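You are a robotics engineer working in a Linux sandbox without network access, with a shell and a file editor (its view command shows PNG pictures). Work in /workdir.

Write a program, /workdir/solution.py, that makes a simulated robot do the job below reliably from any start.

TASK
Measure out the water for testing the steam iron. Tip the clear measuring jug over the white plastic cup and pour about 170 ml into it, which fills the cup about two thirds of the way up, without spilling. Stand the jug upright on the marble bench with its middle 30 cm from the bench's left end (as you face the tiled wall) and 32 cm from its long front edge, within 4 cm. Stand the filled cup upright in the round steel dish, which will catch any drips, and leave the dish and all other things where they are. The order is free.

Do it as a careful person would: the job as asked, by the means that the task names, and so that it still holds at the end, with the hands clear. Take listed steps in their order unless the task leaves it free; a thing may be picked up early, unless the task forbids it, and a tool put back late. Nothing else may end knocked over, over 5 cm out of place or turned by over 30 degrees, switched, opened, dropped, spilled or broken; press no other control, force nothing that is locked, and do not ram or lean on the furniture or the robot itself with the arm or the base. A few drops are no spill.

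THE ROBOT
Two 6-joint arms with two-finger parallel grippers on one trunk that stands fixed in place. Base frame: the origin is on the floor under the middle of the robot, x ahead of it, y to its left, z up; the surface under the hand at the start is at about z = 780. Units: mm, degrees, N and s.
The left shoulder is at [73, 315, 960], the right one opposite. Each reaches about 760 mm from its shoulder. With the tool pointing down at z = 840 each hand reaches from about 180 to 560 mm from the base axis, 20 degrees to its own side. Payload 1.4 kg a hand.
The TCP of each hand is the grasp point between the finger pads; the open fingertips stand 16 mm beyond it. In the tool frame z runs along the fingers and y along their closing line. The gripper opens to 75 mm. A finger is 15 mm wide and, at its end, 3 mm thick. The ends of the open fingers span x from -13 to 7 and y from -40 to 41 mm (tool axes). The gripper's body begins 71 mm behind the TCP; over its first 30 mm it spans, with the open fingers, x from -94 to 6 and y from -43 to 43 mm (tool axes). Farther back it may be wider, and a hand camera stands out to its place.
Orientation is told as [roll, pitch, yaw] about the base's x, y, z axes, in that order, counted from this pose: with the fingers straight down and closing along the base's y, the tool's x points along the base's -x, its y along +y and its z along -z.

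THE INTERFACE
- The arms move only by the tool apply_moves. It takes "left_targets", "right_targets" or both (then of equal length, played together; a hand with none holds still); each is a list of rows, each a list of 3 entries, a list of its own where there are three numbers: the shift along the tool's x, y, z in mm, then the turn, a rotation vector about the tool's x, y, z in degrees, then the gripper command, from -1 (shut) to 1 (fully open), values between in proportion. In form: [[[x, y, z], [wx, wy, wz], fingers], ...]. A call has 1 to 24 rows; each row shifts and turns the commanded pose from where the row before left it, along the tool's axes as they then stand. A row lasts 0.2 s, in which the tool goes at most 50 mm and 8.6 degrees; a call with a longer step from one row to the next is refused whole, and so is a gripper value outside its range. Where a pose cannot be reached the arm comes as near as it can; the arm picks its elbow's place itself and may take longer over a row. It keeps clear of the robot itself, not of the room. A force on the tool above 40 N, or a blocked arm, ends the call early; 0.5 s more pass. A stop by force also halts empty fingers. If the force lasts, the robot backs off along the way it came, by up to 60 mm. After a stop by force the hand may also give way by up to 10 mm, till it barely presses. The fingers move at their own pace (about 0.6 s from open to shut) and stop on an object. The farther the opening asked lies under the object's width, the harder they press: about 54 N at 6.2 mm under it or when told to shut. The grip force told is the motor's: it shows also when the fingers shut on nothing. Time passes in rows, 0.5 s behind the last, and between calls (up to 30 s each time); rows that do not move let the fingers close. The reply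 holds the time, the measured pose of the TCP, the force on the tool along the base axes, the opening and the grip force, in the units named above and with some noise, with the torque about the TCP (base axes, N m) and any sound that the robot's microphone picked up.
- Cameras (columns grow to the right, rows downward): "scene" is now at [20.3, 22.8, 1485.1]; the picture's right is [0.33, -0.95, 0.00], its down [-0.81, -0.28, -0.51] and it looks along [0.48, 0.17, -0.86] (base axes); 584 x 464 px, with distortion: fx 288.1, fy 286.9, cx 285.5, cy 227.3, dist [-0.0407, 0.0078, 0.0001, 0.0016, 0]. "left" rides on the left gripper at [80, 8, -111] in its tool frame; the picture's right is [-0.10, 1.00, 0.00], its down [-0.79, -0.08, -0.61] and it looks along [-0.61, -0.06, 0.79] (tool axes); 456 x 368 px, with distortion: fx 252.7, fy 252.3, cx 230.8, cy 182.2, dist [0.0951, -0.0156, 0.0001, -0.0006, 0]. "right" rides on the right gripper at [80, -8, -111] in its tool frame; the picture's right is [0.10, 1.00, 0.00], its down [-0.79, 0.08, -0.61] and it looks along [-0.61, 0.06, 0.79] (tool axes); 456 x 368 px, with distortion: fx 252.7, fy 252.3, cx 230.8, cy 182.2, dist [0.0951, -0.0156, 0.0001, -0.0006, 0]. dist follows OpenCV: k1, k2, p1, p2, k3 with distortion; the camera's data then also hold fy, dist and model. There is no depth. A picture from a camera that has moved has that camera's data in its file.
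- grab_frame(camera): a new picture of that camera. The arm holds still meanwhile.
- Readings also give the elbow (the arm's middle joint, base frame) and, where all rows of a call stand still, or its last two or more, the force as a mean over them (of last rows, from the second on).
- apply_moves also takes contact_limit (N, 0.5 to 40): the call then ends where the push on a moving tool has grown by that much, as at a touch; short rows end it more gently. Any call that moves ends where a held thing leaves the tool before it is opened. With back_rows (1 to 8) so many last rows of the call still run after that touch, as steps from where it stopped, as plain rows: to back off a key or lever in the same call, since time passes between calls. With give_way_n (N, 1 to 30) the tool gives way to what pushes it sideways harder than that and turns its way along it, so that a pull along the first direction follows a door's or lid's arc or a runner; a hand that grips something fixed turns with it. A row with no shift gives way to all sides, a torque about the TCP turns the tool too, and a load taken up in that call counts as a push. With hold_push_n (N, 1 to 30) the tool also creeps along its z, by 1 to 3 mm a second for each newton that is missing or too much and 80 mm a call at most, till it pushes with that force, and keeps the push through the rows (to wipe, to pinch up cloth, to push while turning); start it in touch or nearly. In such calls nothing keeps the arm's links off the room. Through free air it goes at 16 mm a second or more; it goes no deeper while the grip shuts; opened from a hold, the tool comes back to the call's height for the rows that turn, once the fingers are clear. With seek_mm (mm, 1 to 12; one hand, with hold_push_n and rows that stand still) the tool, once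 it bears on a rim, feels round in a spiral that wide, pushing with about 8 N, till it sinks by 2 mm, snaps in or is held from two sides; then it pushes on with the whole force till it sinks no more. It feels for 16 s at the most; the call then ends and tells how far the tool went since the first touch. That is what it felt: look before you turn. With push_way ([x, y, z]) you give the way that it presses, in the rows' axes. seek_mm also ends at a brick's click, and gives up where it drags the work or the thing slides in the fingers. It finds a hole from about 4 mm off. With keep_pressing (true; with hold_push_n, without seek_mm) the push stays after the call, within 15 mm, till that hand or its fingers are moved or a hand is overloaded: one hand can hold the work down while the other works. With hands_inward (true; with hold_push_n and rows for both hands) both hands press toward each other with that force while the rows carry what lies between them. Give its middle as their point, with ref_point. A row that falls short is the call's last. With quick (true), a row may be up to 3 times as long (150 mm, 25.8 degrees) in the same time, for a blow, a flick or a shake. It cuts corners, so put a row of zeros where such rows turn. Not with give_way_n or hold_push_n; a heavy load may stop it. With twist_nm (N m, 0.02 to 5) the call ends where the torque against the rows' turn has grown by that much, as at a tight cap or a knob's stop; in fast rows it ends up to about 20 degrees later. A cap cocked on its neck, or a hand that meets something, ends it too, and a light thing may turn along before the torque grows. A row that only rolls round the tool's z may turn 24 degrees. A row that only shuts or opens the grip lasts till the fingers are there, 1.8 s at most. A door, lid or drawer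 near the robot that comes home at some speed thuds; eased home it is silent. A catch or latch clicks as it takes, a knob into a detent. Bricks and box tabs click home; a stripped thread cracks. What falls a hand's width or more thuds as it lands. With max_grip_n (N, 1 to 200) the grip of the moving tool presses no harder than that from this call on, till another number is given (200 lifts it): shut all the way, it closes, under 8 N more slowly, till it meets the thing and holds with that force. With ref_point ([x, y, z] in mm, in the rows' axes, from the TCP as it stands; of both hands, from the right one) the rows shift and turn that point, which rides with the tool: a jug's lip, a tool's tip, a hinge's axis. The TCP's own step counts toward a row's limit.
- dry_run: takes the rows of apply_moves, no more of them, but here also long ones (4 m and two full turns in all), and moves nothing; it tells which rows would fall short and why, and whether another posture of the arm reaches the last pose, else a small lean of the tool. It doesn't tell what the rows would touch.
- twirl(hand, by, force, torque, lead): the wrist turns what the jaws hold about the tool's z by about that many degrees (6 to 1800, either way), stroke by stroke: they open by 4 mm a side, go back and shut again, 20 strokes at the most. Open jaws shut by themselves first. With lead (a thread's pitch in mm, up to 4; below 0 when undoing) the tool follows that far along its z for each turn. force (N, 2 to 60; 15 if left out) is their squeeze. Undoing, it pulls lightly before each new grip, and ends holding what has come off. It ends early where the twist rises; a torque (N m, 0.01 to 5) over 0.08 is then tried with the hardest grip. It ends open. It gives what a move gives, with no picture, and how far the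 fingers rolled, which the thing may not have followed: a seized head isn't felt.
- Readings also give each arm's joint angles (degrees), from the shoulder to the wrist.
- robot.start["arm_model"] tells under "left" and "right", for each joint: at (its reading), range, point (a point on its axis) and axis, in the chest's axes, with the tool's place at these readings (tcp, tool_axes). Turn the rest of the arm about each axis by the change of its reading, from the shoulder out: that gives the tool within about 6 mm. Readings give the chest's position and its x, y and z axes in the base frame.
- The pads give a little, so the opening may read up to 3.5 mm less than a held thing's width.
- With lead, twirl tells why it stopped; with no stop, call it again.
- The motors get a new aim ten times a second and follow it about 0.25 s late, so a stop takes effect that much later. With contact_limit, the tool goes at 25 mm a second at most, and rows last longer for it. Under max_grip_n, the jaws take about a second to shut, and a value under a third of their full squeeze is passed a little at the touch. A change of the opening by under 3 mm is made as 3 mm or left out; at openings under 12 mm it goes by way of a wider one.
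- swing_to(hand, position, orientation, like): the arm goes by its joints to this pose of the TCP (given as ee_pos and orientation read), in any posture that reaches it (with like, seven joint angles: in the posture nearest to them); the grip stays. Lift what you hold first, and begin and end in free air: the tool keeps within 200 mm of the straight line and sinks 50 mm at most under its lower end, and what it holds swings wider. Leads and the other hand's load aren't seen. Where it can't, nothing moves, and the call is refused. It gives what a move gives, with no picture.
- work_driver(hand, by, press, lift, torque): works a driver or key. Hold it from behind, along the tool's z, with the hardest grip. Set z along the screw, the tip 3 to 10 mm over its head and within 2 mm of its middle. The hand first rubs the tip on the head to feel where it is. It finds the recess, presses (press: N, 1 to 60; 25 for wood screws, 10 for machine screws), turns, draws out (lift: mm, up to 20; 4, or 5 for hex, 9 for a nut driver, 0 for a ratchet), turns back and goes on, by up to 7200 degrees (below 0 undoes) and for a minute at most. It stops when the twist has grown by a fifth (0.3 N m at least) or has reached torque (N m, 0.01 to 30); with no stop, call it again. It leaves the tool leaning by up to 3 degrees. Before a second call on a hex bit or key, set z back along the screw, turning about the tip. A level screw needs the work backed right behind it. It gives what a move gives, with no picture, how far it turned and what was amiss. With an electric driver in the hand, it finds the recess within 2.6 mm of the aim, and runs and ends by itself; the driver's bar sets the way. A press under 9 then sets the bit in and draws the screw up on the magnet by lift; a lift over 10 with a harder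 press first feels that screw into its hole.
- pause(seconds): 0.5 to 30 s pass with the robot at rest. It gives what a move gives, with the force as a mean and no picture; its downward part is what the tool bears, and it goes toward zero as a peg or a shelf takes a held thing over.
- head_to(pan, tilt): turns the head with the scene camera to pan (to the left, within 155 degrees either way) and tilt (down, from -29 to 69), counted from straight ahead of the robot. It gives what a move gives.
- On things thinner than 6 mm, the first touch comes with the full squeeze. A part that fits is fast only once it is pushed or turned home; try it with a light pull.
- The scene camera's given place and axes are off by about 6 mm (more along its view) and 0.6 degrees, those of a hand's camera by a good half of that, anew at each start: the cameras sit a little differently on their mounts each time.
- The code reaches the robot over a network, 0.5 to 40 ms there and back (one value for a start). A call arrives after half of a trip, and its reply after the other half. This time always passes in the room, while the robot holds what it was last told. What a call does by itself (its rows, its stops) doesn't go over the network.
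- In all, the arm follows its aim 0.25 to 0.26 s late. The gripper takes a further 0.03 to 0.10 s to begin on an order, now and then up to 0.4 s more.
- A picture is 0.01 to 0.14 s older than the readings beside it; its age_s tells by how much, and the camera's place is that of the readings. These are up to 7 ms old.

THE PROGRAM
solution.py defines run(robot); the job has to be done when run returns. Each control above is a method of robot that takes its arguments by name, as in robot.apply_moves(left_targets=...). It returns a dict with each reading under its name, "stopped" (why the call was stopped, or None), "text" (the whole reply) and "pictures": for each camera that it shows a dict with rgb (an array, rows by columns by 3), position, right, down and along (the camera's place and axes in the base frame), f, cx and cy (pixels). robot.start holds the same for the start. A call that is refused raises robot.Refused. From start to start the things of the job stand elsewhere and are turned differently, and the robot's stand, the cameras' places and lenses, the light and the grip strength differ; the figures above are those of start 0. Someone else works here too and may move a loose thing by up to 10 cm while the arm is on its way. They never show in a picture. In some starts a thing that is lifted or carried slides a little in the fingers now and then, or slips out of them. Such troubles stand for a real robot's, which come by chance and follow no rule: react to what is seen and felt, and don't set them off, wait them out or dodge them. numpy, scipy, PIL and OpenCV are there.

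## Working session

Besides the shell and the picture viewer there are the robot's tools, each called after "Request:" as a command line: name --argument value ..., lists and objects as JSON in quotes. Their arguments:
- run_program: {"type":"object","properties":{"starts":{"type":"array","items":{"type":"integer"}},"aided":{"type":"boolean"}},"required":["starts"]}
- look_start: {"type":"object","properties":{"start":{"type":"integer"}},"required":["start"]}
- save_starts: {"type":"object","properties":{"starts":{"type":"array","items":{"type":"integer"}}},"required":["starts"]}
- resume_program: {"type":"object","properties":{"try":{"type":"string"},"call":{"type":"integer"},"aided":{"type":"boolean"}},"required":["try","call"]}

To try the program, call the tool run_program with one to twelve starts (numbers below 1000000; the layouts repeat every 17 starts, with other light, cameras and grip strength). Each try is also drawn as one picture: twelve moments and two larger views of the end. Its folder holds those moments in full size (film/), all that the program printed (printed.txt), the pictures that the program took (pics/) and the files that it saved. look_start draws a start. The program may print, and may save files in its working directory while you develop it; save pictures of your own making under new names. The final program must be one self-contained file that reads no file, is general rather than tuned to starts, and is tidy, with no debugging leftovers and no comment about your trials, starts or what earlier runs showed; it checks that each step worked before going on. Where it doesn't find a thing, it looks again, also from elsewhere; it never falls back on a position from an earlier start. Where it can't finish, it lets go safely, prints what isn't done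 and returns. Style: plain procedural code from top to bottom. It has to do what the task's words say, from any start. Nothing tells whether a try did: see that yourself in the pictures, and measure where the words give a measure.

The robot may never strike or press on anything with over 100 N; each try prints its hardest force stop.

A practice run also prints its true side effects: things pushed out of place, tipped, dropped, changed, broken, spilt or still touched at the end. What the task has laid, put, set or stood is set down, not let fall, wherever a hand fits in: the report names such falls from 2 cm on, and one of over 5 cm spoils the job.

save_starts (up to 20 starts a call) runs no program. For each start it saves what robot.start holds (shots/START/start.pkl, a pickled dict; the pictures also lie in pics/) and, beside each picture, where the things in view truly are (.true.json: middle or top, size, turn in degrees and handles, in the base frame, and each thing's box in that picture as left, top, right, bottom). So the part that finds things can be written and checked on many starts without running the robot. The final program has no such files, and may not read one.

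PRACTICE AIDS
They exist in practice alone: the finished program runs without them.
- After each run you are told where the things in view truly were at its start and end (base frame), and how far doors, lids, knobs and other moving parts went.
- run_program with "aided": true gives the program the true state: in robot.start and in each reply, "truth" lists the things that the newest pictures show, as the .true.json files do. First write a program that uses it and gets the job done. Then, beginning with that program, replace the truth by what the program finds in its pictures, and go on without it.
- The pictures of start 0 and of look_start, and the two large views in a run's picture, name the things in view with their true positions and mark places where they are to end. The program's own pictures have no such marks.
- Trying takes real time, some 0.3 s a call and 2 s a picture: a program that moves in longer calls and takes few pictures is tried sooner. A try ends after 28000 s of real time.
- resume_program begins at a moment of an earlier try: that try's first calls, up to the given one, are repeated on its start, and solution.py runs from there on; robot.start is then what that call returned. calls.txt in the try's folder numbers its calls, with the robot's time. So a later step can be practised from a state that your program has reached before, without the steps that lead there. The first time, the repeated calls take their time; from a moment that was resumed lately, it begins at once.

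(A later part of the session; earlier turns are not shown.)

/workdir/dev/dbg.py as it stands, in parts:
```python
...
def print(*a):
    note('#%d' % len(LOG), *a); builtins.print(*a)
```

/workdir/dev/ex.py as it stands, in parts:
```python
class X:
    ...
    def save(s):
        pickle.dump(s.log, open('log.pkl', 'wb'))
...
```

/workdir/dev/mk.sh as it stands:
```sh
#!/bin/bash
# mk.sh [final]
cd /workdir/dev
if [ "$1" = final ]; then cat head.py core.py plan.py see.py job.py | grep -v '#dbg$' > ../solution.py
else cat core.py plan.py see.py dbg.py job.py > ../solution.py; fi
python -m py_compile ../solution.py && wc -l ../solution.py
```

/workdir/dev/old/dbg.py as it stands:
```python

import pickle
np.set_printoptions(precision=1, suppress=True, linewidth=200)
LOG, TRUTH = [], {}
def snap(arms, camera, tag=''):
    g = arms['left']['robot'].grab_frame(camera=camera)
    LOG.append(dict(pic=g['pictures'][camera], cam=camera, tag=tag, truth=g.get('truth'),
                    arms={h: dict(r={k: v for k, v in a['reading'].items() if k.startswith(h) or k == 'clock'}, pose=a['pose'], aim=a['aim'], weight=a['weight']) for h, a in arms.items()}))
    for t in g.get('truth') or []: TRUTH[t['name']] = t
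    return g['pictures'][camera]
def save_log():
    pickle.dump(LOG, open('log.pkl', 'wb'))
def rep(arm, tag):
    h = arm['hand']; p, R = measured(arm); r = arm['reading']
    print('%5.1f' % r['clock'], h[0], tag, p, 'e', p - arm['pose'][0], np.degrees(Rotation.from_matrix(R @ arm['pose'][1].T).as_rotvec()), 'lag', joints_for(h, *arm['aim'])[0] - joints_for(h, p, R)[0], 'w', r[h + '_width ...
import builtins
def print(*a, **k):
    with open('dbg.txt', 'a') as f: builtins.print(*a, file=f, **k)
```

Request:
run_program --starts '[204,205,206,207,208,209,210,211,212,213,214,215]'

```text
start 204: the program ran to its end; ended at 205 s after 149 calls; force stops 0; side effects: none; picture: runs/072_start204/film.png
truly, at the start (base frame, mm): measuring jug middle [513.0, 380.0, 852.0], turned -144.0 degrees; plastic cup middle [418.0, 80.0, 830.0], turned -14.0 degrees; marble bench top top [760.0, 160.0, 780.0], turned -90.0 degrees; screw dish top [484.0, -141.0, 794.0], turned 176.0 degrees; steel parts dish middle [484.0, -141.0, 801.0], turned 176.0 degrees
truly, at the end (base frame, mm): measuring jug middle [660.0, 257.0, 852.0], turned -101.0 degrees; plastic cup middle [485.0, -147.0, 844.0], turned -42.0 degrees; marble bench top top [760.0, 160.0, 780.0], turned -90.0 degrees; screw dish top [484.0, -141.0, 794.0], turned 176.0 degrees
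truly, parts that move: large fibre router front antenna turns from 4 (shut) to 95 (open) degrees: 4.4 at the start, 4.4 to 4.4 on the way, 4.4 at the end

start 205: the program ran to its end; ended at 437 s after 245 calls; force stops 0; side effects: none; picture: runs/072_start205/film.png
truly, at the start (base frame, mm): measuring jug middle [568.0, 210.0, 852.0], turned -138.0 degrees; plastic cup middle [414.0, 42.0, 830.0], turned 167.0 degrees; marble bench top top [810.0, 110.0, 780.0], turned -90.0 degrees; screw dish top [514.0, -225.0, 794.0], turned -90.0 degrees; steel parts dish middle [514.0, -225.0, 801.0], turned -90.0 degrees
truly, at the end (base frame, mm): measuring jug middle [774.0, 201.0, 852.0], turned -76.0 degrees; plastic cup middle [516.0, -225.0, 844.0], turned 127.0 degrees; marble bench top top [810.0, 110.0, 780.0], turned -90.0 degrees; screw dish top [514.0, -225.0, 794.0], turned -90.0 degrees
truly, parts that move: large fibre router front antenna turns from 4 (shut) to 95 (open) degrees: 4.4 at the start, 4.4 to 4.4 on the way, 4.4 at the end
A step did not work: the left hand has not got a proper hold
A step did not work: the handle of the jug is out of reach
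A step did not work: the handle of the jug is out of reach
A step did not work: the handle of the jug is out of reach
A step did not work: the handle of the jug is out of reach
A step did not work: the handle of the jug is out of reach
A step did not work: the handle of the jug is out of reach
A step did not work: the handle of the jug is out of reach
A step did not work: the handle of the jug is out of reach
A step did not work: the handle of the jug is out of reach
A step did not work: the handle of the jug is out of reach
A step did not work: the handle of the jug is out of reach
Not done: the jug does not stand at its place

start 206: the program ran to its end; ended at 185 s after 133 calls; force stops 0; side effects: none; picture: runs/072_start206/film.png
truly, at the start (base frame, mm): measuring jug middle [471.0, 197.0, 852.0], turned 102.0 degrees; plastic cup middle [566.0, -99.0, 830.0], turned 93.0 degrees; marble bench top top [778.0, 226.0, 780.0], turned -45.0 degrees; screw dish top [762.0, -167.0, 794.0], turned -18.0 degrees; steel parts dish middle [762.0, -167.0, 801.0], turned -18.0 degrees
truly, at the end (base frame, mm): measuring jug middle [640.0, 226.0, 852.0], turned 88.0 degrees; plastic cup middle [765.0, -164.0, 844.0], turned 82.0 degrees; marble bench top top [778.0, 226.0, 780.0], turned -45.0 degrees; screw dish top [762.0, -167.0, 794.0], turned -18.0 degrees
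truly, parts that move: large fibre router front antenna turns from 4 (shut) to 95 (open) degrees: 4.4 at the start, 4.4 to 4.4 on the way, 4.4 at the end

start 207: the program ran to its end; ended at 187 s after 137 calls; force stops 0; side effects: none; picture: runs/072_start207/film.png
truly, at the start (base frame, mm): measuring jug middle [465.0, 337.0, 852.0], turned -130.0 degrees; plastic cup middle [479.0, 64.0, 830.0], turned 81.0 degrees; marble bench top top [710.0, 160.0, 780.0], turned -90.0 degrees; screw dish top [439.0, -106.0, 794.0], turned 5.0 degrees; steel parts dish middle [439.0, -106.0, 801.0], turned 5.0 degrees; iron heel cover middle [842.0, -393.0, 813.0], turned -112.0 degrees
truly, at the end (base frame, mm): measuring jug middle [609.0, 261.0, 852.0], turned -98.0 degrees; plastic cup middle [446.0, -105.0, 844.0], turned 100.0 degrees; marble bench top top [710.0, 160.0, 780.0], turned -90.0 degrees; screw dish top [439.0, -106.0, 794.0], turned 5.0 degrees
truly, parts that move: large fibre router front antenna turns from 4 (shut) to 95 (open) degrees: 4.4 at the start, 4.4 to 4.4 on the way, 4.4 at the end

start 208: the program ran to its end; ended at 237 s after 163 calls; force stops 0; side effects: none; picture: runs/072_start208/film.png
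truly, at the start (base frame, mm): measuring jug middle [542.0, 297.0, 852.0], turned -71.0 degrees; plastic cup middle [526.0, 62.0, 830.0], turned -68.0 degrees; marble bench top top [710.0, 160.0, 780.0], turned -90.0 degrees; screw dish top [412.0, -232.0, 794.0], turned -121.0 degrees; steel parts dish middle [412.0, -232.0, 801.0], turned -121.0 degrees; iron heel cover middle [842.0, -393.0, 813.0], turned -112.0 degrees
truly, at the end (base frame, mm): measuring jug middle [591.0, 250.0, 852.0], turned -109.0 degrees; plastic cup middle [417.0, -238.0, 844.0], turned -53.0 degrees; marble bench top top [710.0, 160.0, 780.0], turned -90.0 degrees; screw dish top [412.0, -232.0, 794.0], turned -121.0 degrees
truly, parts that move: large fibre router front antenna turns from 4 (shut) to 95 (open) degrees: 4.4 at the start, 4.4 to 4.4 on the way, 4.4 at the end; bit case lid turns from 0 (shut) to 165 (open) degrees: -0 at the start, -0 to -0 on the way, -0 at the end
A step did not work: the cup has slid in the fingers

start 209: the program ran to its end; ended at 199 s after 143 calls; force stops 0; side effects: none; picture: runs/072_start209/film.png
truly, at the start (base frame, mm): measuring jug middle [535.0, 290.0, 852.0], turned -82.0 degrees; plastic cup middle [482.0, 39.0, 830.0], turned 11.0 degrees; marble bench top top [710.0, 110.0, 780.0], turned -90.0 degrees; screw dish top [393.0, -173.0, 794.0], turned -89.0 degrees; steel parts dish middle [393.0, -173.0, 801.0], turned -89.0 degrees
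truly, at the end (base frame, mm): measuring jug middle [603.0, 194.0, 852.0], turned -138.0 degrees; plastic cup middle [394.0, -169.0, 844.0], turned 21.0 degrees; marble bench top top [710.0, 110.0, 780.0], turned -90.0 degrees
truly, parts that move: large fibre router front antenna turns from 4 (shut) to 95 (open) degrees: 4.4 at the start, 4.4 to 4.4 on the way, 4.4 at the end

start 210: the program ran to its end; ended at 196 s after 144 calls; force stops 0; side effects: none; picture: runs/072_start210/film.png
truly, at the start (base frame, mm): measuring jug middle [473.0, 254.0, 852.0], turned 49.0 degrees; plastic cup middle [383.0, -127.0, 830.0], turned -160.0 degrees; marble bench top top [710.0, 10.0, 780.0], turned -90.0 degrees; screw dish top [412.0, -332.0, 794.0], turned -83.0 degrees; steel parts dish middle [412.0, -332.0, 801.0], turned -83.0 degrees
truly, at the end (base frame, mm): measuring jug middle [606.0, 104.0, 852.0], turned 75.0 degrees; plastic cup middle [413.0, -323.0, 844.0], turned 100.0 degrees; marble bench top top [710.0, 10.0, 780.0], turned -90.0 degrees; steel parts dish middle [412.0, -332.0, 801.0], turned -83.0 degrees
truly, parts that move: large fibre router front antenna turns from 4 (shut) to 95 (open) degrees: 4.4 at the start, 4.4 to 4.4 on the way, 4.4 at the end; bit case lid turns from 0 (shut) to 165 (open) degrees: -0 at the start, -0 to -0 on the way, -0 at the end

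start 211: the program ran to its end; ended at 196 s after 144 calls; force stops 0; side effects: none; picture: runs/072_start211/film.png
truly, at the start (base frame, mm): measuring jug middle [514.0, 200.0, 852.0], turned -80.0 degrees; plastic cup middle [469.0, 2.0, 830.0], turned 72.0 degrees; marble bench top top [710.0, 110.0, 780.0], turned -90.0 degrees; screw dish top [442.0, -240.0, 794.0], turned 147.0 degrees; steel parts dish middle [442.0, -240.0, 801.0], turned 147.0 degrees
truly, at the end (base frame, mm): measuring jug middle [598.0, 203.0, 852.0], turned -104.0 degrees; plastic cup middle [448.0, -244.0, 844.0], turned 75.0 degrees; marble bench top top [710.0, 110.0, 780.0], turned -90.0 degrees; screw dish top [442.0, -240.0, 794.0], turned 147.0 degrees
truly, parts that move: large fibre router front antenna turns from 4 (shut) to 95 (open) degrees: 4.4 at the start, 4.4 to 4.4 on the way, 4.4 at the end; bit case lid turns from 0 (shut) to 165 (open) degrees: -0 at the start, -0 to -0 on the way, -0 at the end

start 212: the program ran to its end; ended at 182 s after 135 calls; force stops 0; side effects: none; picture: runs/072_start212/film.png
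truly, at the start (base frame, mm): measuring jug middle [527.0, 253.0, 852.0], turned 99.0 degrees; plastic cup middle [451.0, -69.0, 830.0], turned -98.0 degrees; marble bench top top [810.0, 10.0, 780.0], turned -90.0 degrees; screw dish top [444.0, -238.0, 794.0], turned -10.0 degrees; steel parts dish middle [444.0, -238.0, 801.0], turned -10.0 degrees
truly, at the end (base frame, mm): measuring jug middle [691.0, 107.0, 852.0], turned 74.0 degrees; plastic cup middle [442.0, -236.0, 844.0], turned -94.0 degrees; marble bench top top [810.0, 10.0, 780.0], turned -90.0 degrees
truly, parts that move: large fibre router front antenna turns from 4 (shut) to 95 (open) degrees: 4.4 at the start, 4.4 to 4.4 on the way, 4.4 at the end

start 213: the program ran to its end; ended at 190 s after 141 calls; force stops 0; side effects: none; picture: runs/072_start213/film.png
truly, at the start (base frame, mm): measuring jug middle [574.0, 79.0, 852.0], turned 118.0 degrees; plastic cup middle [578.0, -133.0, 830.0], turned -106.0 degrees; marble bench top top [778.0, 226.0, 780.0], turned -45.0 degrees; screw dish top [744.0, -231.0, 794.0], turned -96.0 degrees; steel parts dish middle [744.0, -231.0, 801.0], turned -96.0 degrees
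truly, at the end (base frame, mm): measuring jug middle [642.0, 218.0, 852.0], turned 87.0 degrees; plastic cup middle [741.0, -229.0, 844.0], turned -119.0 degrees; marble bench top top [778.0, 226.0, 780.0], turned -45.0 degrees; screw dish top [744.0, -231.0, 794.0], turned -96.0 degrees
truly, parts that move: large fibre router front antenna turns from 4 (shut) to 95 (open) degrees: 4.4 at the start, 4.4 to 4.4 on the way, 4.4 at the end

start 214: the program ran to its end; ended at 351 s after 256 calls; force stops 0; side effects: none; picture: runs/072_start214/film.png
truly, at the start (base frame, mm): measuring jug middle [453.0, 272.0, 852.0], turned -94.0 degrees; plastic cup middle [415.0, 98.0, 830.0], turned 126.0 degrees; marble bench top top [660.0, 160.0, 780.0], turned -90.0 degrees; screw dish top [364.0, -211.0, 794.0], turned 2.0 degrees; steel parts dish middle [364.0, -211.0, 801.0], turned 2.0 degrees; iron heel cover middle [792.0, -393.0, 813.0], turned -112.0 degrees; iron soleplate middle [763.0, -485.0, 815.0], turned 147.0 degrees; bit case lid middle [829.0, -250.0, 819.0], turned to -0.0 degrees (shut 0.0, open 165.0); screwdriver bit case middle [826.0, -242.0, 810.0], turned -63.0 degrees
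truly, at the end (base frame, mm): measuring jug middle [558.0, 232.0, 852.0], turned -136.0 degrees; plastic cup middle [355.0, -213.0, 844.0], turned 145.0 degrees; marble bench top top [660.0, 160.0, 780.0], turned -90.0 degrees; steel parts dish middle [364.0, -211.0, 801.0], turned 2.0 degrees
truly, parts that move: bit case lid turns from 0 (shut) to 165 (open) degrees: -0 at the start, -0 to -0 on the way, -0 at the end; large fibre router front antenna turns from 4 (shut) to 95 (open) degrees: 4.4 at the start, 4.4 to 4.4 on the way, 4.4 at the end

start 215: the program ran to its end; ended at 198 s after 140 calls; force stops 0; side effects: none; picture: runs/072_start215/film.png
truly, at the start (base frame, mm): measuring jug middle [422.0, 161.0, 852.0], turned -162.0 degrees; plastic cup middle [415.0, -47.0, 830.0], turned 115.0 degrees; marble bench top top [760.0, 60.0, 780.0], turned -90.0 degrees; screw dish top [509.0, -297.0, 794.0], turned -166.0 degrees; steel parts dish middle [509.0, -297.0, 801.0], turned -166.0 degrees
truly, at the end (base frame, mm): measuring jug middle [659.0, 134.0, 852.0], turned -111.0 degrees; plastic cup middle [509.0, -301.0, 844.0], turned 77.0 degrees; marble bench top top [760.0, 60.0, 780.0], turned -90.0 degrees; screw dish top [509.0, -297.0, 794.0], turned -166.0 degrees
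truly, parts that move: large fibre router front antenna turns from 4 (shut) to 95 (open) degrees: 4.4 at the start, 4.4 to 4.4 on the way, 4.4 at the end; bit case lid turns from 0 (shut) to 165 (open) degrees: -0 at the start, -0 to -0 on the way, -0 at the end
```

```bash
cd /workdir; python - <<'E'
import glob, json, numpy as np, cv2
from PIL import Image
fs = sorted(glob.glob('runs/072_start205/pics/*_left.json'))
print([(f[-13:-10], [round(v) for v in json.load(open(f))['position']]) for f in fs])
ims=[]
for f in fs[1:7]:
    im=np.array(Image.open(f[:-5]+'.png').convert('RGB'))[::-1,::-1].copy(); cv2.putText(im,f[-13:-10],(4,18),0,0.6,(255,0,0),2); ims.append(im)
Image.fromarray(np.vstack([np.hstack(ims[i:i+3]) for i in range(0,6,3)])).save('/tmp/m.png')
E
grep -n head_to runs/072_start205/calls.txt | tr '\n' ';'; echo; grep -n head_to runs/072_start214/calls.txt | tr '\n' ';'; ls runs/072_start205/pics | grep png | tail -45 | tr '\n' ' '
```

```text
[('000', [313, 310, 994]), ('012', [394, 214, 1057]), ('017', [395, 307, 820]), ('021', [399, 298, 824]), ('142', [519, 206, 991]), ('145', [550, 164, 824]), ('148', [575, 156, 830]), ('197', [513, 252, 1009]), ('205', [516, 251, 1013]), ('213', [514, 249, 1013]), ('221', [525, 301, 1012]), ('229', [515, 249, 1013]), ('237', [517, 249, 1013]), ('244', [517, 251, 1012]), ('251', [515, 251, 1012]), ('258', [517, 250, 1013]), ('265', [515, 252, 1012]), ('272', [516, 250, 1014])]
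5:5 14.1 s head_to;117:117 149.0 s head_to;137:137 194.0 s head_to;167:167 247.0 s head_to;174:174 264.8 s head_to;181:181 282.1 s head_to;188:188 299.5 s head_to;195:195 316.9 s head_to;202:202 334.4 s head_to;209:209 351.6 s head_to;216:216 368.8 s head_to;223:223 385.8 s head_to;230:230 403.1 s head_to;237:237 420.2 s head_to;244:244 437.4 s head_to;
5:5 14.2 s head_to;9:9 25.7 s head_to;111:111 164.4 s head_to;225:225 297.2 s head_to;255:255 351.2 s head_to;078_right.png 080_right.png 082_right.png 084_right.png 087_right.png 089_right.png 091_right.png 093_right.png 095_right.png 100_right.png 104_scene.png 138_scene.png 142_left.png 145_left.png 148_left.png 162_scene.png 167_right.png 169_right.png 171_right.png 175_scene.png 177_scene.png 182_scene.png 194_scene.png 197_left.png 202_scene.png 205_left.png 210_scene.png 213_left.png 218_scene.png 221_left.png 226_scene.png 229_left.png 234_scene.png 237_left.png 241_scene.png 244_left.png 248_scene.png 251_left.png 255_scene.png 258_left.png 262_scene.png 265_left.png 269_scene.png 272_left.png 276_scene.png 
```

View /tmp/m.png

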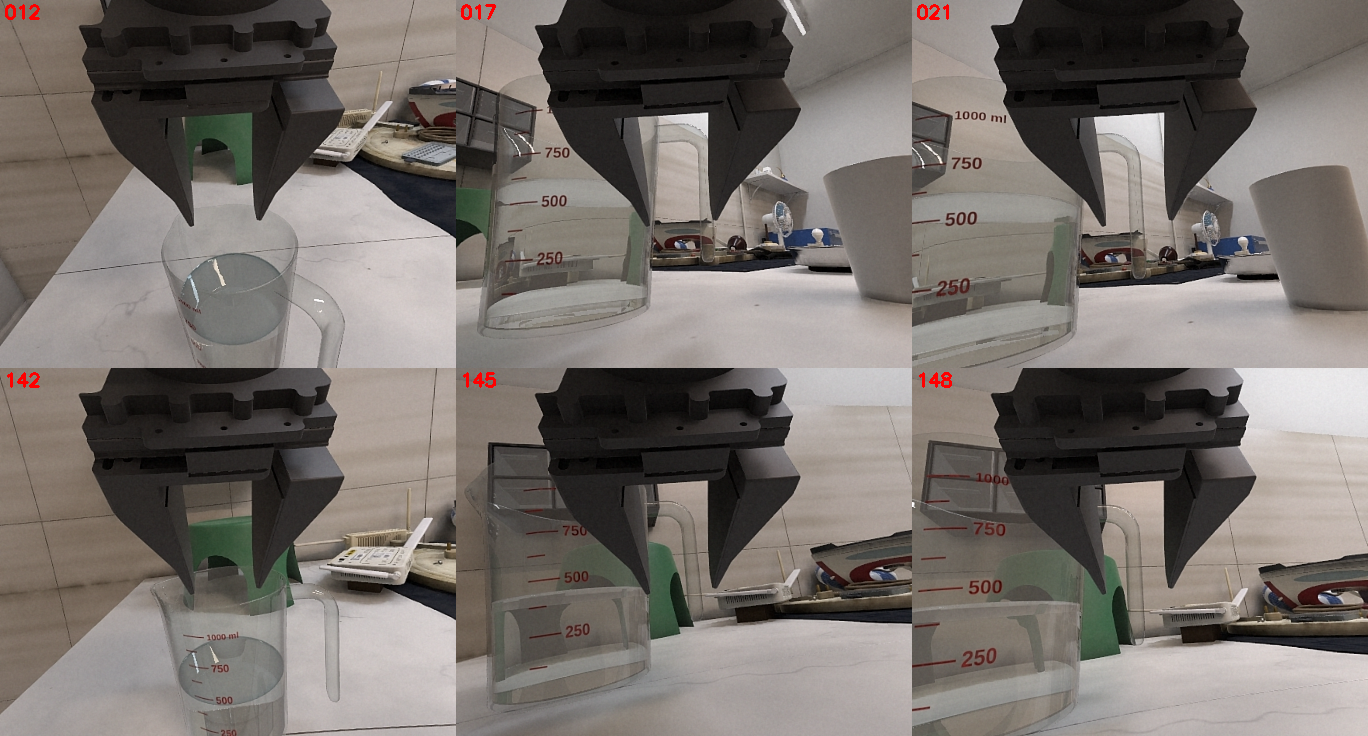

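View /workdir/runs/072_start214/film.png

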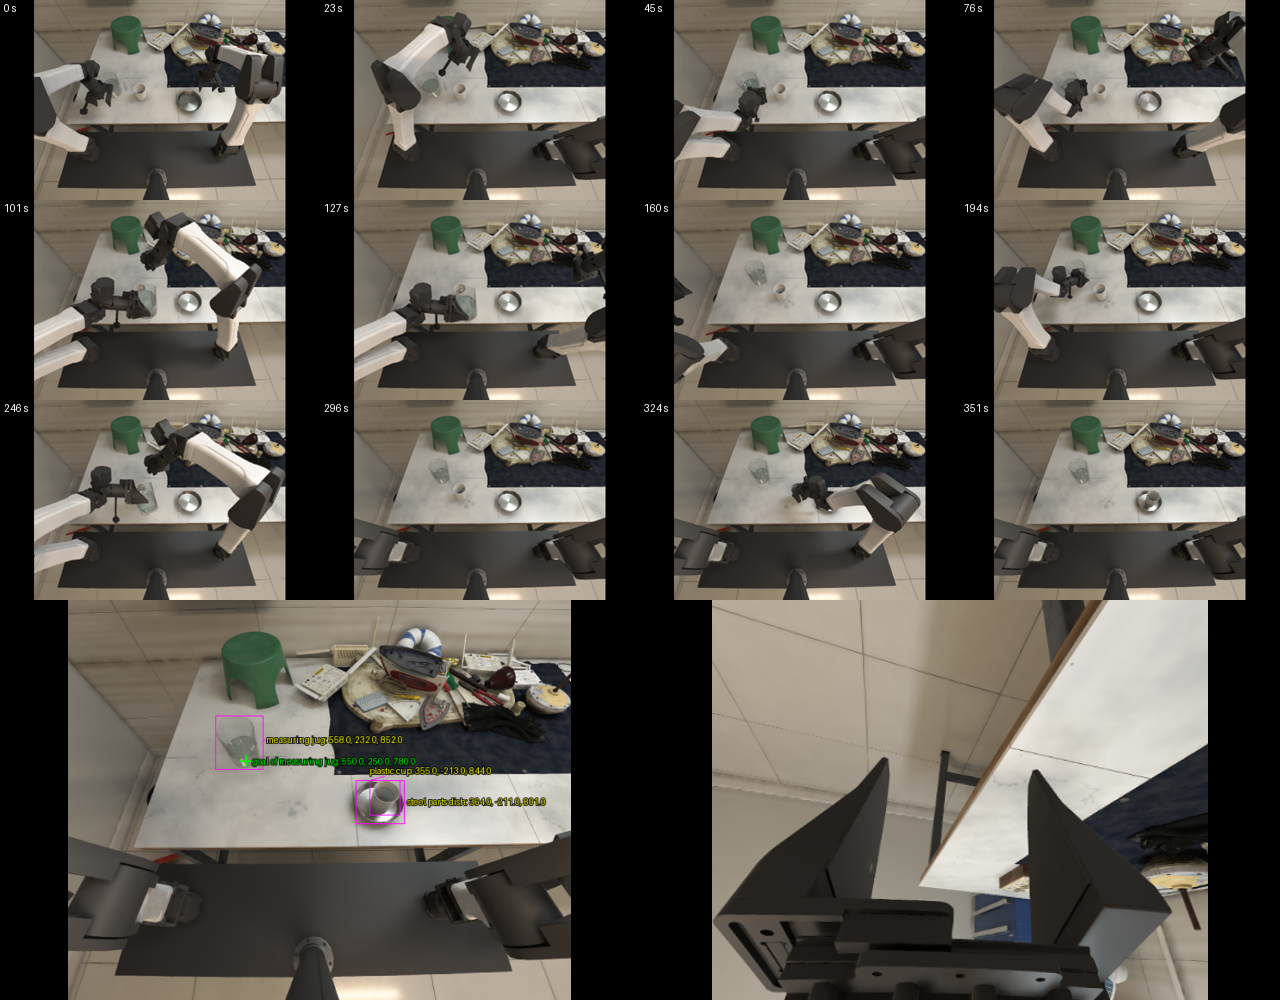

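```bash
cd /workdir; sed -n 117,137p runs/072_start205/calls.txt | tr '\n' ';'; echo; python dev/lv.py 072; cat > solution.py <<'E'
def run(robot):
    print(robot.start['text'])
    r = robot.grab_frame(camera='left')
    print([t for t in r['truth'] if 'jug' in t['name']])
    r = robot.grab_frame(camera='scene')
    print([t for t in r['truth'] if 'jug' in t['name']])
E
```

```text
117 149.0 s head_to;118 149.0 s grab_frame;119 155.1 s apply_moves;120 157.4 s apply_moves;121 157.4 s grab_frame;122 163.6 s apply_moves;123 164.7 s apply_moves;124 164.7 s grab_frame;125 169.6 s apply_moves;126 169.7 s grab_frame;127 172.9 s apply_moves;128 174.0 s apply_moves;129 175.1 s apply_moves;130 176.3 s apply_moves;131 178.0 s apply_moves;132 179.7 s apply_moves;133 182.5 s apply_moves;134 183.2 s swing_to;135 188.6 s apply_moves;136 192.9 s apply_moves;137 194.0 s head_to;
072_start204 pic 100_right fit 0.67 level 69.5 mm vol 180 ml
072_start205 pic 100_right fit 0.56 level 68.0 mm vol 175 ml
072_start206 pic 090_right fit 0.64 level 65.0 mm vol 165 ml
072_start207 pic 092_right fit 0.69 level 65.5 mm vol 167 ml
072_start208 pic 094_right fit 0.70 level 65.5 mm vol 167 ml
072_start209 pic 101_right fit 0.66 level 69.0 mm vol 179 ml
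072_start210 pic 100_right fit 0.73 level 67.5 mm vol 174 ml
072_start211 pic 099_right fit 0.69 level 69.0 mm vol 179 ml
072_start212 pic 094_right fit 0.69 level 68.0 mm vol 175 ml
072_start213 pic 099_right fit 0.69 level 66.0 mm vol 169 ml
072_start214 pic 221_right fit 0.66 level 68.0 mm vol 175 ml
072_start215 pic 092_right fit 0.68 level 67.5 mm vol 174 ml
```

Request:
resume_program --try "072_start205" --call 126 --aided true

```text
start 205: the program ran to its end; ended at 170 s after 2 calls; force stops 0; side effects: none; picture: runs/073_start205/film.png
truly, at the start (base frame, mm): measuring jug middle [568.0, 210.0, 852.0], turned -138.0 degrees; plastic cup middle [414.0, 42.0, 830.0], turned 167.0 degrees; marble bench top top [810.0, 110.0, 780.0], turned -90.0 degrees; screw dish top [514.0, -225.0, 794.0], turned -90.0 degrees; steel parts dish middle [514.0, -225.0, 801.0], turned -90.0 degrees
truly, at the end (base frame, mm): measuring jug middle [759.0, 197.0, 852.0], turned -86.0 degrees; plastic cup middle [414.0, 42.0, 830.0], turned 167.0 degrees; marble bench top top [810.0, 110.0, 780.0], turned -90.0 degrees; screw dish top [514.0, -225.0, 794.0], turned -90.0 degrees; large fibre router front antenna middle [1014.0, -29.0, 838.0], turned to 4.4 degrees (shut 4.0, open 95.0); steel parts dish middle [514.0, -225.0, 801.0], turned -90.0 degrees; low green stool middle [1127.0, 184.0, 870.0], turned -115.0 degrees; power adapter box middle [1080.0, -98.0, 797.0], turned -40.0 degrees; large fibre router middle [1085.0, -104.0, 831.0], turned -40.0 degrees
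truly, parts that move: large fibre router front antenna turns from 4 (shut) to 95 (open) degrees: 4.4 at the start, 4.4 to 4.4 on the way, 4.4 at the end
taken
[{'name': 'measuring jug', 'centre': [759.0, 197.0, 852.0], 'size': [173.0, 120.0, 145.0], 'yaw': -86.0, 'tilt': 0, 'foot_top_z': [780.0, 925.0], 'handles': [[764.0, 116.0, 860.0]]}]
[{'name': 'measuring jug', 'centre': [759.0, 197.0, 852.0], 'size': [173.0, 120.0, 145.0], 'yaw': -86.0, 'tilt': 0, 'foot_top_z': [780.0, 925.0], 'handles': [[764.0, 116.0, 860.0]]}]
```

Request:
resume_program --try "072_start205" --call 127 --aided true

```text
start 205: the program ran to its end; ended at 173 s after 2 calls; force stops 0; side effects: water jug is still touched; picture: runs/074_start205/film.png
truly, at the start (base frame, mm): measuring jug middle [568.0, 210.0, 852.0], turned -138.0 degrees; plastic cup middle [414.0, 42.0, 830.0], turned 167.0 degrees; marble bench top top [810.0, 110.0, 780.0], turned -90.0 degrees; screw dish top [514.0, -225.0, 794.0], turned -90.0 degrees; steel parts dish middle [514.0, -225.0, 801.0], turned -90.0 degrees
truly, at the end (base frame, mm): measuring jug middle [771.0, 192.0, 852.0], turned -74.0 degrees; plastic cup middle [414.0, 42.0, 830.0], turned 167.0 degrees; marble bench top top [810.0, 110.0, 780.0], turned -90.0 degrees; screw dish top [514.0, -225.0, 794.0], turned -90.0 degrees; large fibre router front antenna middle [1014.0, -29.0, 838.0], turned to 4.4 degrees (shut 4.0, open 95.0); low green stool middle [1127.0, 184.0, 870.0], turned -115.0 degrees; power adapter box middle [1080.0, -98.0, 797.0], turned -40.0 degrees; large fibre router middle [1085.0, -104.0, 831.0], turned -40.0 degrees; steel parts dish middle [514.0, -225.0, 801.0], turned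 -90.0 degrees
truly, parts that move: large fibre router front antenna turns from 4 (shut) to 95 (open) degrees: 4.4 at the start, 4.4 to 4.4 on the way, 4.4 at the end
clock: 172.9
left_ee_pos: [743.4, 110.2, 880.6]
left_orientation: [-5.8, -77.2, -3.1]
left_contact_force: [-5.3, 0.6, 0.9]
left_torque: [0.09, -0.02, 0.05]
left_width: 37.5
left_gripper_force: 0.1
left_joint angles: [17.2, 63.1, 0.0, 64.7, -24.9, 97.9, 3.1]
left_elbow: [303.8, 224.1, 1080.0]
right_ee_pos: [100.9, -526.9, 1010.2]
right_orientation: [0.1, -25.2, -79.7]
right_contact_force: [0.2, -0.6, 0.4]
right_torque: [0.02, -0.02, -0.03]
right_width: 4.3
right_gripper_force: 0.0
right_joint angles: [-79.9, -22.4, 0.0, 116.5, 60.7, 89.8, -0.2]
right_elbow: [46.0, -221.1, 1203.9]
left joints allow a turn about the tool's z of: [120.0, -110.0]
chest position: [-0.2, 0.0, 959.9]
chest axes: [[1.0, 0.0, 0.0], [0.0, 1.0, 0.0], [0.0, 0.0, 1.0]]
head pan, tilt: [-6.1, 44.9]
[{'name': 'measuring jug', 'centre': [771.0, 192.0, 852.0], 'size': [173.0, 120.0, 145.0], 'yaw': -74.0, 'tilt': 0, 'foot_top_z': [780.0, 925.0], 'handles': [[793.0, 115.0, 860.0]]}]
[{'name': 'measuring jug', 'centre': [771.0, 192.0, 852.0], 'size': [173.0, 120.0, 145.0], 'yaw': -74.0, 'tilt': 0, 'foot_top_z': [780.0, 925.0], 'handles': [[793.0, 115.0, 860.0]]}]
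```

Request:
resume_program --try "072_start205" --call 130 --aided true

```text
start 205: the program ran to its end; ended at 176 s after 2 calls; force stops 0; side effects: water jug is still touched; picture: runs/075_start205/film.png
truly, at the start (base frame, mm): measuring jug middle [568.0, 210.0, 852.0], turned -138.0 degrees; plastic cup middle [414.0, 42.0, 830.0], turned 167.0 degrees; marble bench top top [810.0, 110.0, 780.0], turned -90.0 degrees; screw dish top [514.0, -225.0, 794.0], turned -90.0 degrees; steel parts dish middle [514.0, -225.0, 801.0], turned -90.0 degrees
truly, at the end (base frame, mm): measuring jug middle [772.0, 192.0, 853.0], turned -74.0 degrees; plastic cup middle [414.0, 42.0, 830.0], turned 167.0 degrees; marble bench top top [810.0, 110.0, 780.0], turned -90.0 degrees; screw dish top [514.0, -225.0, 794.0], turned -90.0 degrees; large fibre router front antenna middle [1014.0, -29.0, 838.0], turned to 4.4 degrees (shut 4.0, open 95.0); low green stool middle [1127.0, 184.0, 870.0], turned -115.0 degrees; power adapter box middle [1080.0, -98.0, 797.0], turned -40.0 degrees; large fibre router middle [1085.0, -104.0, 831.0], turned -40.0 degrees; steel parts dish middle [514.0, -225.0, 801.0], turned -90.0 degrees
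truly, parts that move: large fibre router front antenna turns from 4 (shut) to 95 (open) degrees: 4.4 at the start, 4.4 to 4.4 on the way, 4.4 at the end
clock: 176.3
left_ee_pos: [744.1, 111.7, 880.4]
left_orientation: [-5.2, -77.3, -3.7]
left_contact_force: [-7.0, 0.0, 1.7]
left_torque: [0.15, 0.01, 0.05]
left_width: 37.4
left_gripper_force: 0.1
left_joint angles: [17.0, 63.2, 0.0, 64.7, -25.2, 97.8, 2.9]
left_elbow: [303.8, 225.1, 1079.0]
right_ee_pos: [100.9, -526.9, 1010.2]
right_orientation: [0.1, -25.2, -79.7]
right_contact_force: [0.2, -0.6, 0.4]
right_torque: [0.02, -0.02, -0.03]
right_width: 4.3
right_gripper_force: 0.0
right_joint angles: [-79.9, -22.4, 0.0, 116.5, 60.7, 89.8, -0.2]
right_elbow: [46.0, -221.1, 1203.9]
left joints allow a turn about the tool's z of: [120.0, -110.0]
chest position: [-0.2, 0.0, 959.9]
chest axes: [[1.0, 0.0, 0.0], [0.0, 1.0, 0.0001], [0.0, -0.0001, 1.0]]
head pan, tilt: [-6.1, 44.9]
[{'name': 'measuring jug', 'centre': [772.0, 192.0, 853.0], 'size': [173.0, 120.0, 145.0], 'yaw': -74.0, 'tilt': 0, 'foot_top_z': [780.0, 925.0], 'handles': [[793.0, 115.0, 860.0]]}]
[{'name': 'measuring jug', 'centre': [772.0, 192.0, 853.0], 'size': [173.0, 120.0, 145.0], 'yaw': -74.0, 'tilt': 0, 'foot_top_z': [780.0, 925.0], 'handles': [[793.0, 115.0, 860.0]]}]
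```

Request:
resume_program --try "072_start205" --call 131 --aided true

```text
start 205: the program ran to its end; ended at 178 s after 2 calls; force stops 0; side effects: none; picture: runs/076_start205/film.png
truly, at the start (base frame, mm): measuring jug middle [568.0, 210.0, 852.0], turned -138.0 degrees; plastic cup middle [414.0, 42.0, 830.0], turned 167.0 degrees; marble bench top top [810.0, 110.0, 780.0], turned -90.0 degrees; screw dish top [514.0, -225.0, 794.0], turned -90.0 degrees; steel parts dish middle [514.0, -225.0, 801.0], turned -90.0 degrees
truly, at the end (base frame, mm): measuring jug middle [772.0, 192.0, 852.0], turned -74.0 degrees; plastic cup middle [414.0, 42.0, 830.0], turned 167.0 degrees; marble bench top top [810.0, 110.0, 780.0], turned -90.0 degrees; screw dish top [514.0, -225.0, 794.0], turned -90.0 degrees; large fibre router front antenna middle [1014.0, -29.0, 838.0], turned to 4.4 degrees (shut 4.0, open 95.0); low green stool middle [1127.0, 184.0, 870.0], turned -115.0 degrees; power adapter box middle [1080.0, -98.0, 797.0], turned -40.0 degrees; large fibre router middle [1085.0, -104.0, 831.0], turned -40.0 degrees; steel parts dish middle [514.0, -225.0, 801.0], turned -90.0 degrees
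truly, parts that move: large fibre router front antenna turns from 4 (shut) to 95 (open) degrees: 4.4 at the start, 4.4 to 4.4 on the way, 4.4 at the end
clock: 178.0
left_ee_pos: [747.3, 124.6, 880.5]
left_orientation: [-5.1, -77.4, -2.0]
left_contact_force: [-5.3, 1.2, 1.6]
left_mean force: [-5.13, 1.36, 1.89]
left_torque: [-0.01, -0.02, -0.04]
left_width: 0.0
left_gripper_force: 34.3
left_joint angles: [16.2, 63.2, 0.0, 64.7, -25.2, 98.7, 3.1]
left_elbow: [305.0, 229.1, 1078.9]
right_ee_pos: [100.8, -527.2, 1010.3]
right_orientation: [0.1, -25.2, -79.7]
right_contact_force: [0.3, -0.8, -0.5]
right_mean force: [0.15, -0.4, 0.2]
right_torque: [-0.01, -0.01, 0.0]
right_width: 4.3
right_gripper_force: 0.1
right_joint angles: [-79.9, -22.4, 0.0, 116.5, 60.7, 89.8, -0.2]
right_elbow: [46.0, -220.9, 1204.0]
left joints allow a turn about the tool's z of: [120.0, -110.0]
chest position: [-0.2, 0.0, 959.9]
chest axes: [[1.0, 0.0, 0.0], [0.0, 1.0, 0.0], [0.0, 0.0, 1.0]]
head pan, tilt: [-6.1, 44.9]
[{'name': 'measuring jug', 'centre': [772.0, 192.0, 852.0], 'size': [173.0, 120.0, 145.0], 'yaw': -74.0, 'tilt': 0, 'foot_top_z': [780.0, 925.0], 'handles': [[793.0, 115.0, 860.0]]}]
[{'name': 'measuring jug', 'centre': [772.0, 192.0, 852.0], 'size': [173.0, 120.0, 145.0], 'yaw': -74.0, 'tilt': 0, 'foot_top_z': [780.0, 925.0], 'handles': [[793.0, 115.0, 860.0]]}]
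```

```bash
cd /workdir; sed -n 84,117p runs/072_start205/calls.txt | tr '\n' ';'; cat > solution.py <<'E'
def run(robot):
    print(robot.start['text'].split('right_ee')[0].replace('\n', ' | '))
    r = robot.grab_frame(camera='left')
    print([(t['centre'], t['yaw'], t['tilt'], t['handles']) for t in r['truth'] if 'jug' in t['name']])
E
```

```text
84 104.3 s swing_to;85 104.3 s grab_frame;86 109.9 s apply_moves;87 114.0 s apply_moves;88 114.0 s grab_frame;89 116.5 s swing_to;90 117.3 s swing_to;91 118.1 s swing_to;92 118.9 s swing_to;93 119.7 s swing_to;94 120.5 s swing_to;95 121.3 s swing_to;96 122.1 s swing_to;97 122.8 s swing_to;98 123.6 s swing_to;99 124.4 s swing_to;100 125.2 s swing_to;101 126.0 s swing_to;102 126.7 s swing_to;103 127.5 s swing_to;104 128.3 s swing_to;105 129.1 s swing_to;106 129.8 s swing_to;107 130.6 s swing_to;108 131.4 s swing_to;109 132.1 s swing_to;110 132.9 s swing_to;111 133.7 s swing_to;112 135.4 s apply_moves;113 138.1 s apply_moves;114 138.8 s swing_to;115 144.2 s apply_moves;116 148.0 s apply_moves;117 149.0 s head_to;
```

Request:
resume_program --try "072_start205" --call 117 --aided true

```text
start 205: the program ran to its end; ended at 149 s after 1 calls; force stops 0; side effects: none; picture: runs/077_start205/film.png
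truly, at the start (base frame, mm): measuring jug middle [568.0, 210.0, 852.0], turned -138.0 degrees; plastic cup middle [414.0, 42.0, 830.0], turned 167.0 degrees; marble bench top top [810.0, 110.0, 780.0], turned -90.0 degrees; screw dish top [514.0, -225.0, 794.0], turned -90.0 degrees; steel parts dish middle [514.0, -225.0, 801.0], turned -90.0 degrees
truly, at the end (base frame, mm): measuring jug middle [742.0, 207.0, 852.0], turned -102.0 degrees; plastic cup middle [414.0, 42.0, 830.0], turned 167.0 degrees; marble bench top top [810.0, 110.0, 780.0], turned -90.0 degrees; screw dish top [514.0, -225.0, 794.0], turned -90.0 degrees
truly, parts that move: large fibre router front antenna turns from 4 (shut) to 95 (open) degrees: 4.4 at the start, 4.4 to 4.4 on the way, 4.4 at the end
clock: 149.0 | left_ee_pos: [99.9, 526.3, 1010.8] | left_orientation: [-0.1, -25.1, 80.1] | left_contact_force: [0.5, 0.5, 0.8] | left_torque: [0.0, 0.05, 0.01] | left_width: 37.7 | left_gripper_force: 0.1 | left_joint angles: [-80.0, -22.4, 0.0, 116.3, 61.0, 90.0, 0.1] | left_elbow: [45.8, 220.1, 1204.0] | 
[([742.0, 207.0, 852.0], -102.0, 0, [[726.0, 129.0, 860.0]])]
```

```bash
cd /workdir/dev; ./mk.sh
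```

```text
1335 ../solution.py
```

Request:
run_program --starts '[205,214]' --aided true

```text
start 205: the program ran to its end; ended at 836 s after 429 calls; force stops 0; side effects: spilled 32 ml or g; filler beaker was dropped, not set down; something was spilt; picture: runs/078_start205/film.png
truly, at the start (base frame, mm): measuring jug middle [568.0, 210.0, 852.0], turned -138.0 degrees; plastic cup middle [414.0, 42.0, 830.0], turned 167.0 degrees; marble bench top top [810.0, 110.0, 780.0], turned -90.0 degrees; screw dish top [514.0, -225.0, 794.0], turned -90.0 degrees; steel parts dish middle [514.0, -225.0, 801.0], turned -90.0 degrees
truly, at the end (base frame, mm): measuring jug middle [777.0, 200.0, 852.0], turned -74.0 degrees; marble bench top top [810.0, 110.0, 780.0], turned -90.0 degrees; screw dish top [514.0, -225.0, 794.0], turned -90.0 degrees
truly, parts that move: large fibre router front antenna turns from 4 (shut) to 95 (open) degrees: 4.4 at the start, 4.4 to 4.4 on the way, 4.4 at the end
A step did not work: the left hand lost its hold
A step did not work: the left hand has not got a proper hold
A step did not work: the cup has slid in the fingers
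A step did not work: the cup was not seen
A step did not work: the cup was not seen
A step did not work: the cup was not seen
A step did not work: the cup was not seen
A step did not work: the cup was not seen
A step did not work: the cup was not seen
A step did not work: the cup was not seen
A step did not work: the cup was not seen
A step did not work: the cup was not seen
A step did not work: the cup was not seen
A step did not work: the cup was not seen
Not done: the jug does not stand at its place
Not done: the cup does not stand in the dish

start 214: the program ran to its end; ended at 223 s after 151 calls; force stops 0; side effects: none; picture: runs/078_start214/film.png
truly, at the start (base frame, mm): measuring jug middle [453.0, 272.0, 852.0], turned -94.0 degrees; plastic cup middle [415.0, 98.0, 830.0], turned 126.0 degrees; marble bench top top [660.0, 160.0, 780.0], turned -90.0 degrees; screw dish top [364.0, -211.0, 794.0], turned 2.0 degrees; steel parts dish middle [364.0, -211.0, 801.0], turned 2.0 degrees; iron heel cover middle [792.0, -393.0, 813.0], turned -112.0 degrees; iron soleplate middle [763.0, -485.0, 815.0], turned 147.0 degrees; bit case lid middle [829.0, -250.0, 819.0], turned to -0.0 degrees (shut 0.0, open 165.0); screwdriver bit case middle [826.0, -242.0, 810.0], turned -63.0 degrees
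truly, at the end (base frame, mm): measuring jug middle [545.0, 247.0, 852.0], turned -132.0 degrees; plastic cup middle [358.0, -209.0, 844.0], turned 140.0 degrees; marble bench top top [660.0, 160.0, 780.0], turned -90.0 degrees; steel parts dish middle [364.0, -211.0, 801.0], turned 2.0 degrees
truly, parts that move: bit case lid turns from 0 (shut) to 165 (open) degrees: -0 at the start, -0 to -0 on the way, -0 at the end; large fibre router front antenna turns from 4 (shut) to 95 (open) degrees: 4.4 at the start, 4.4 to 4.4 on the way, 4.4 at the end
```

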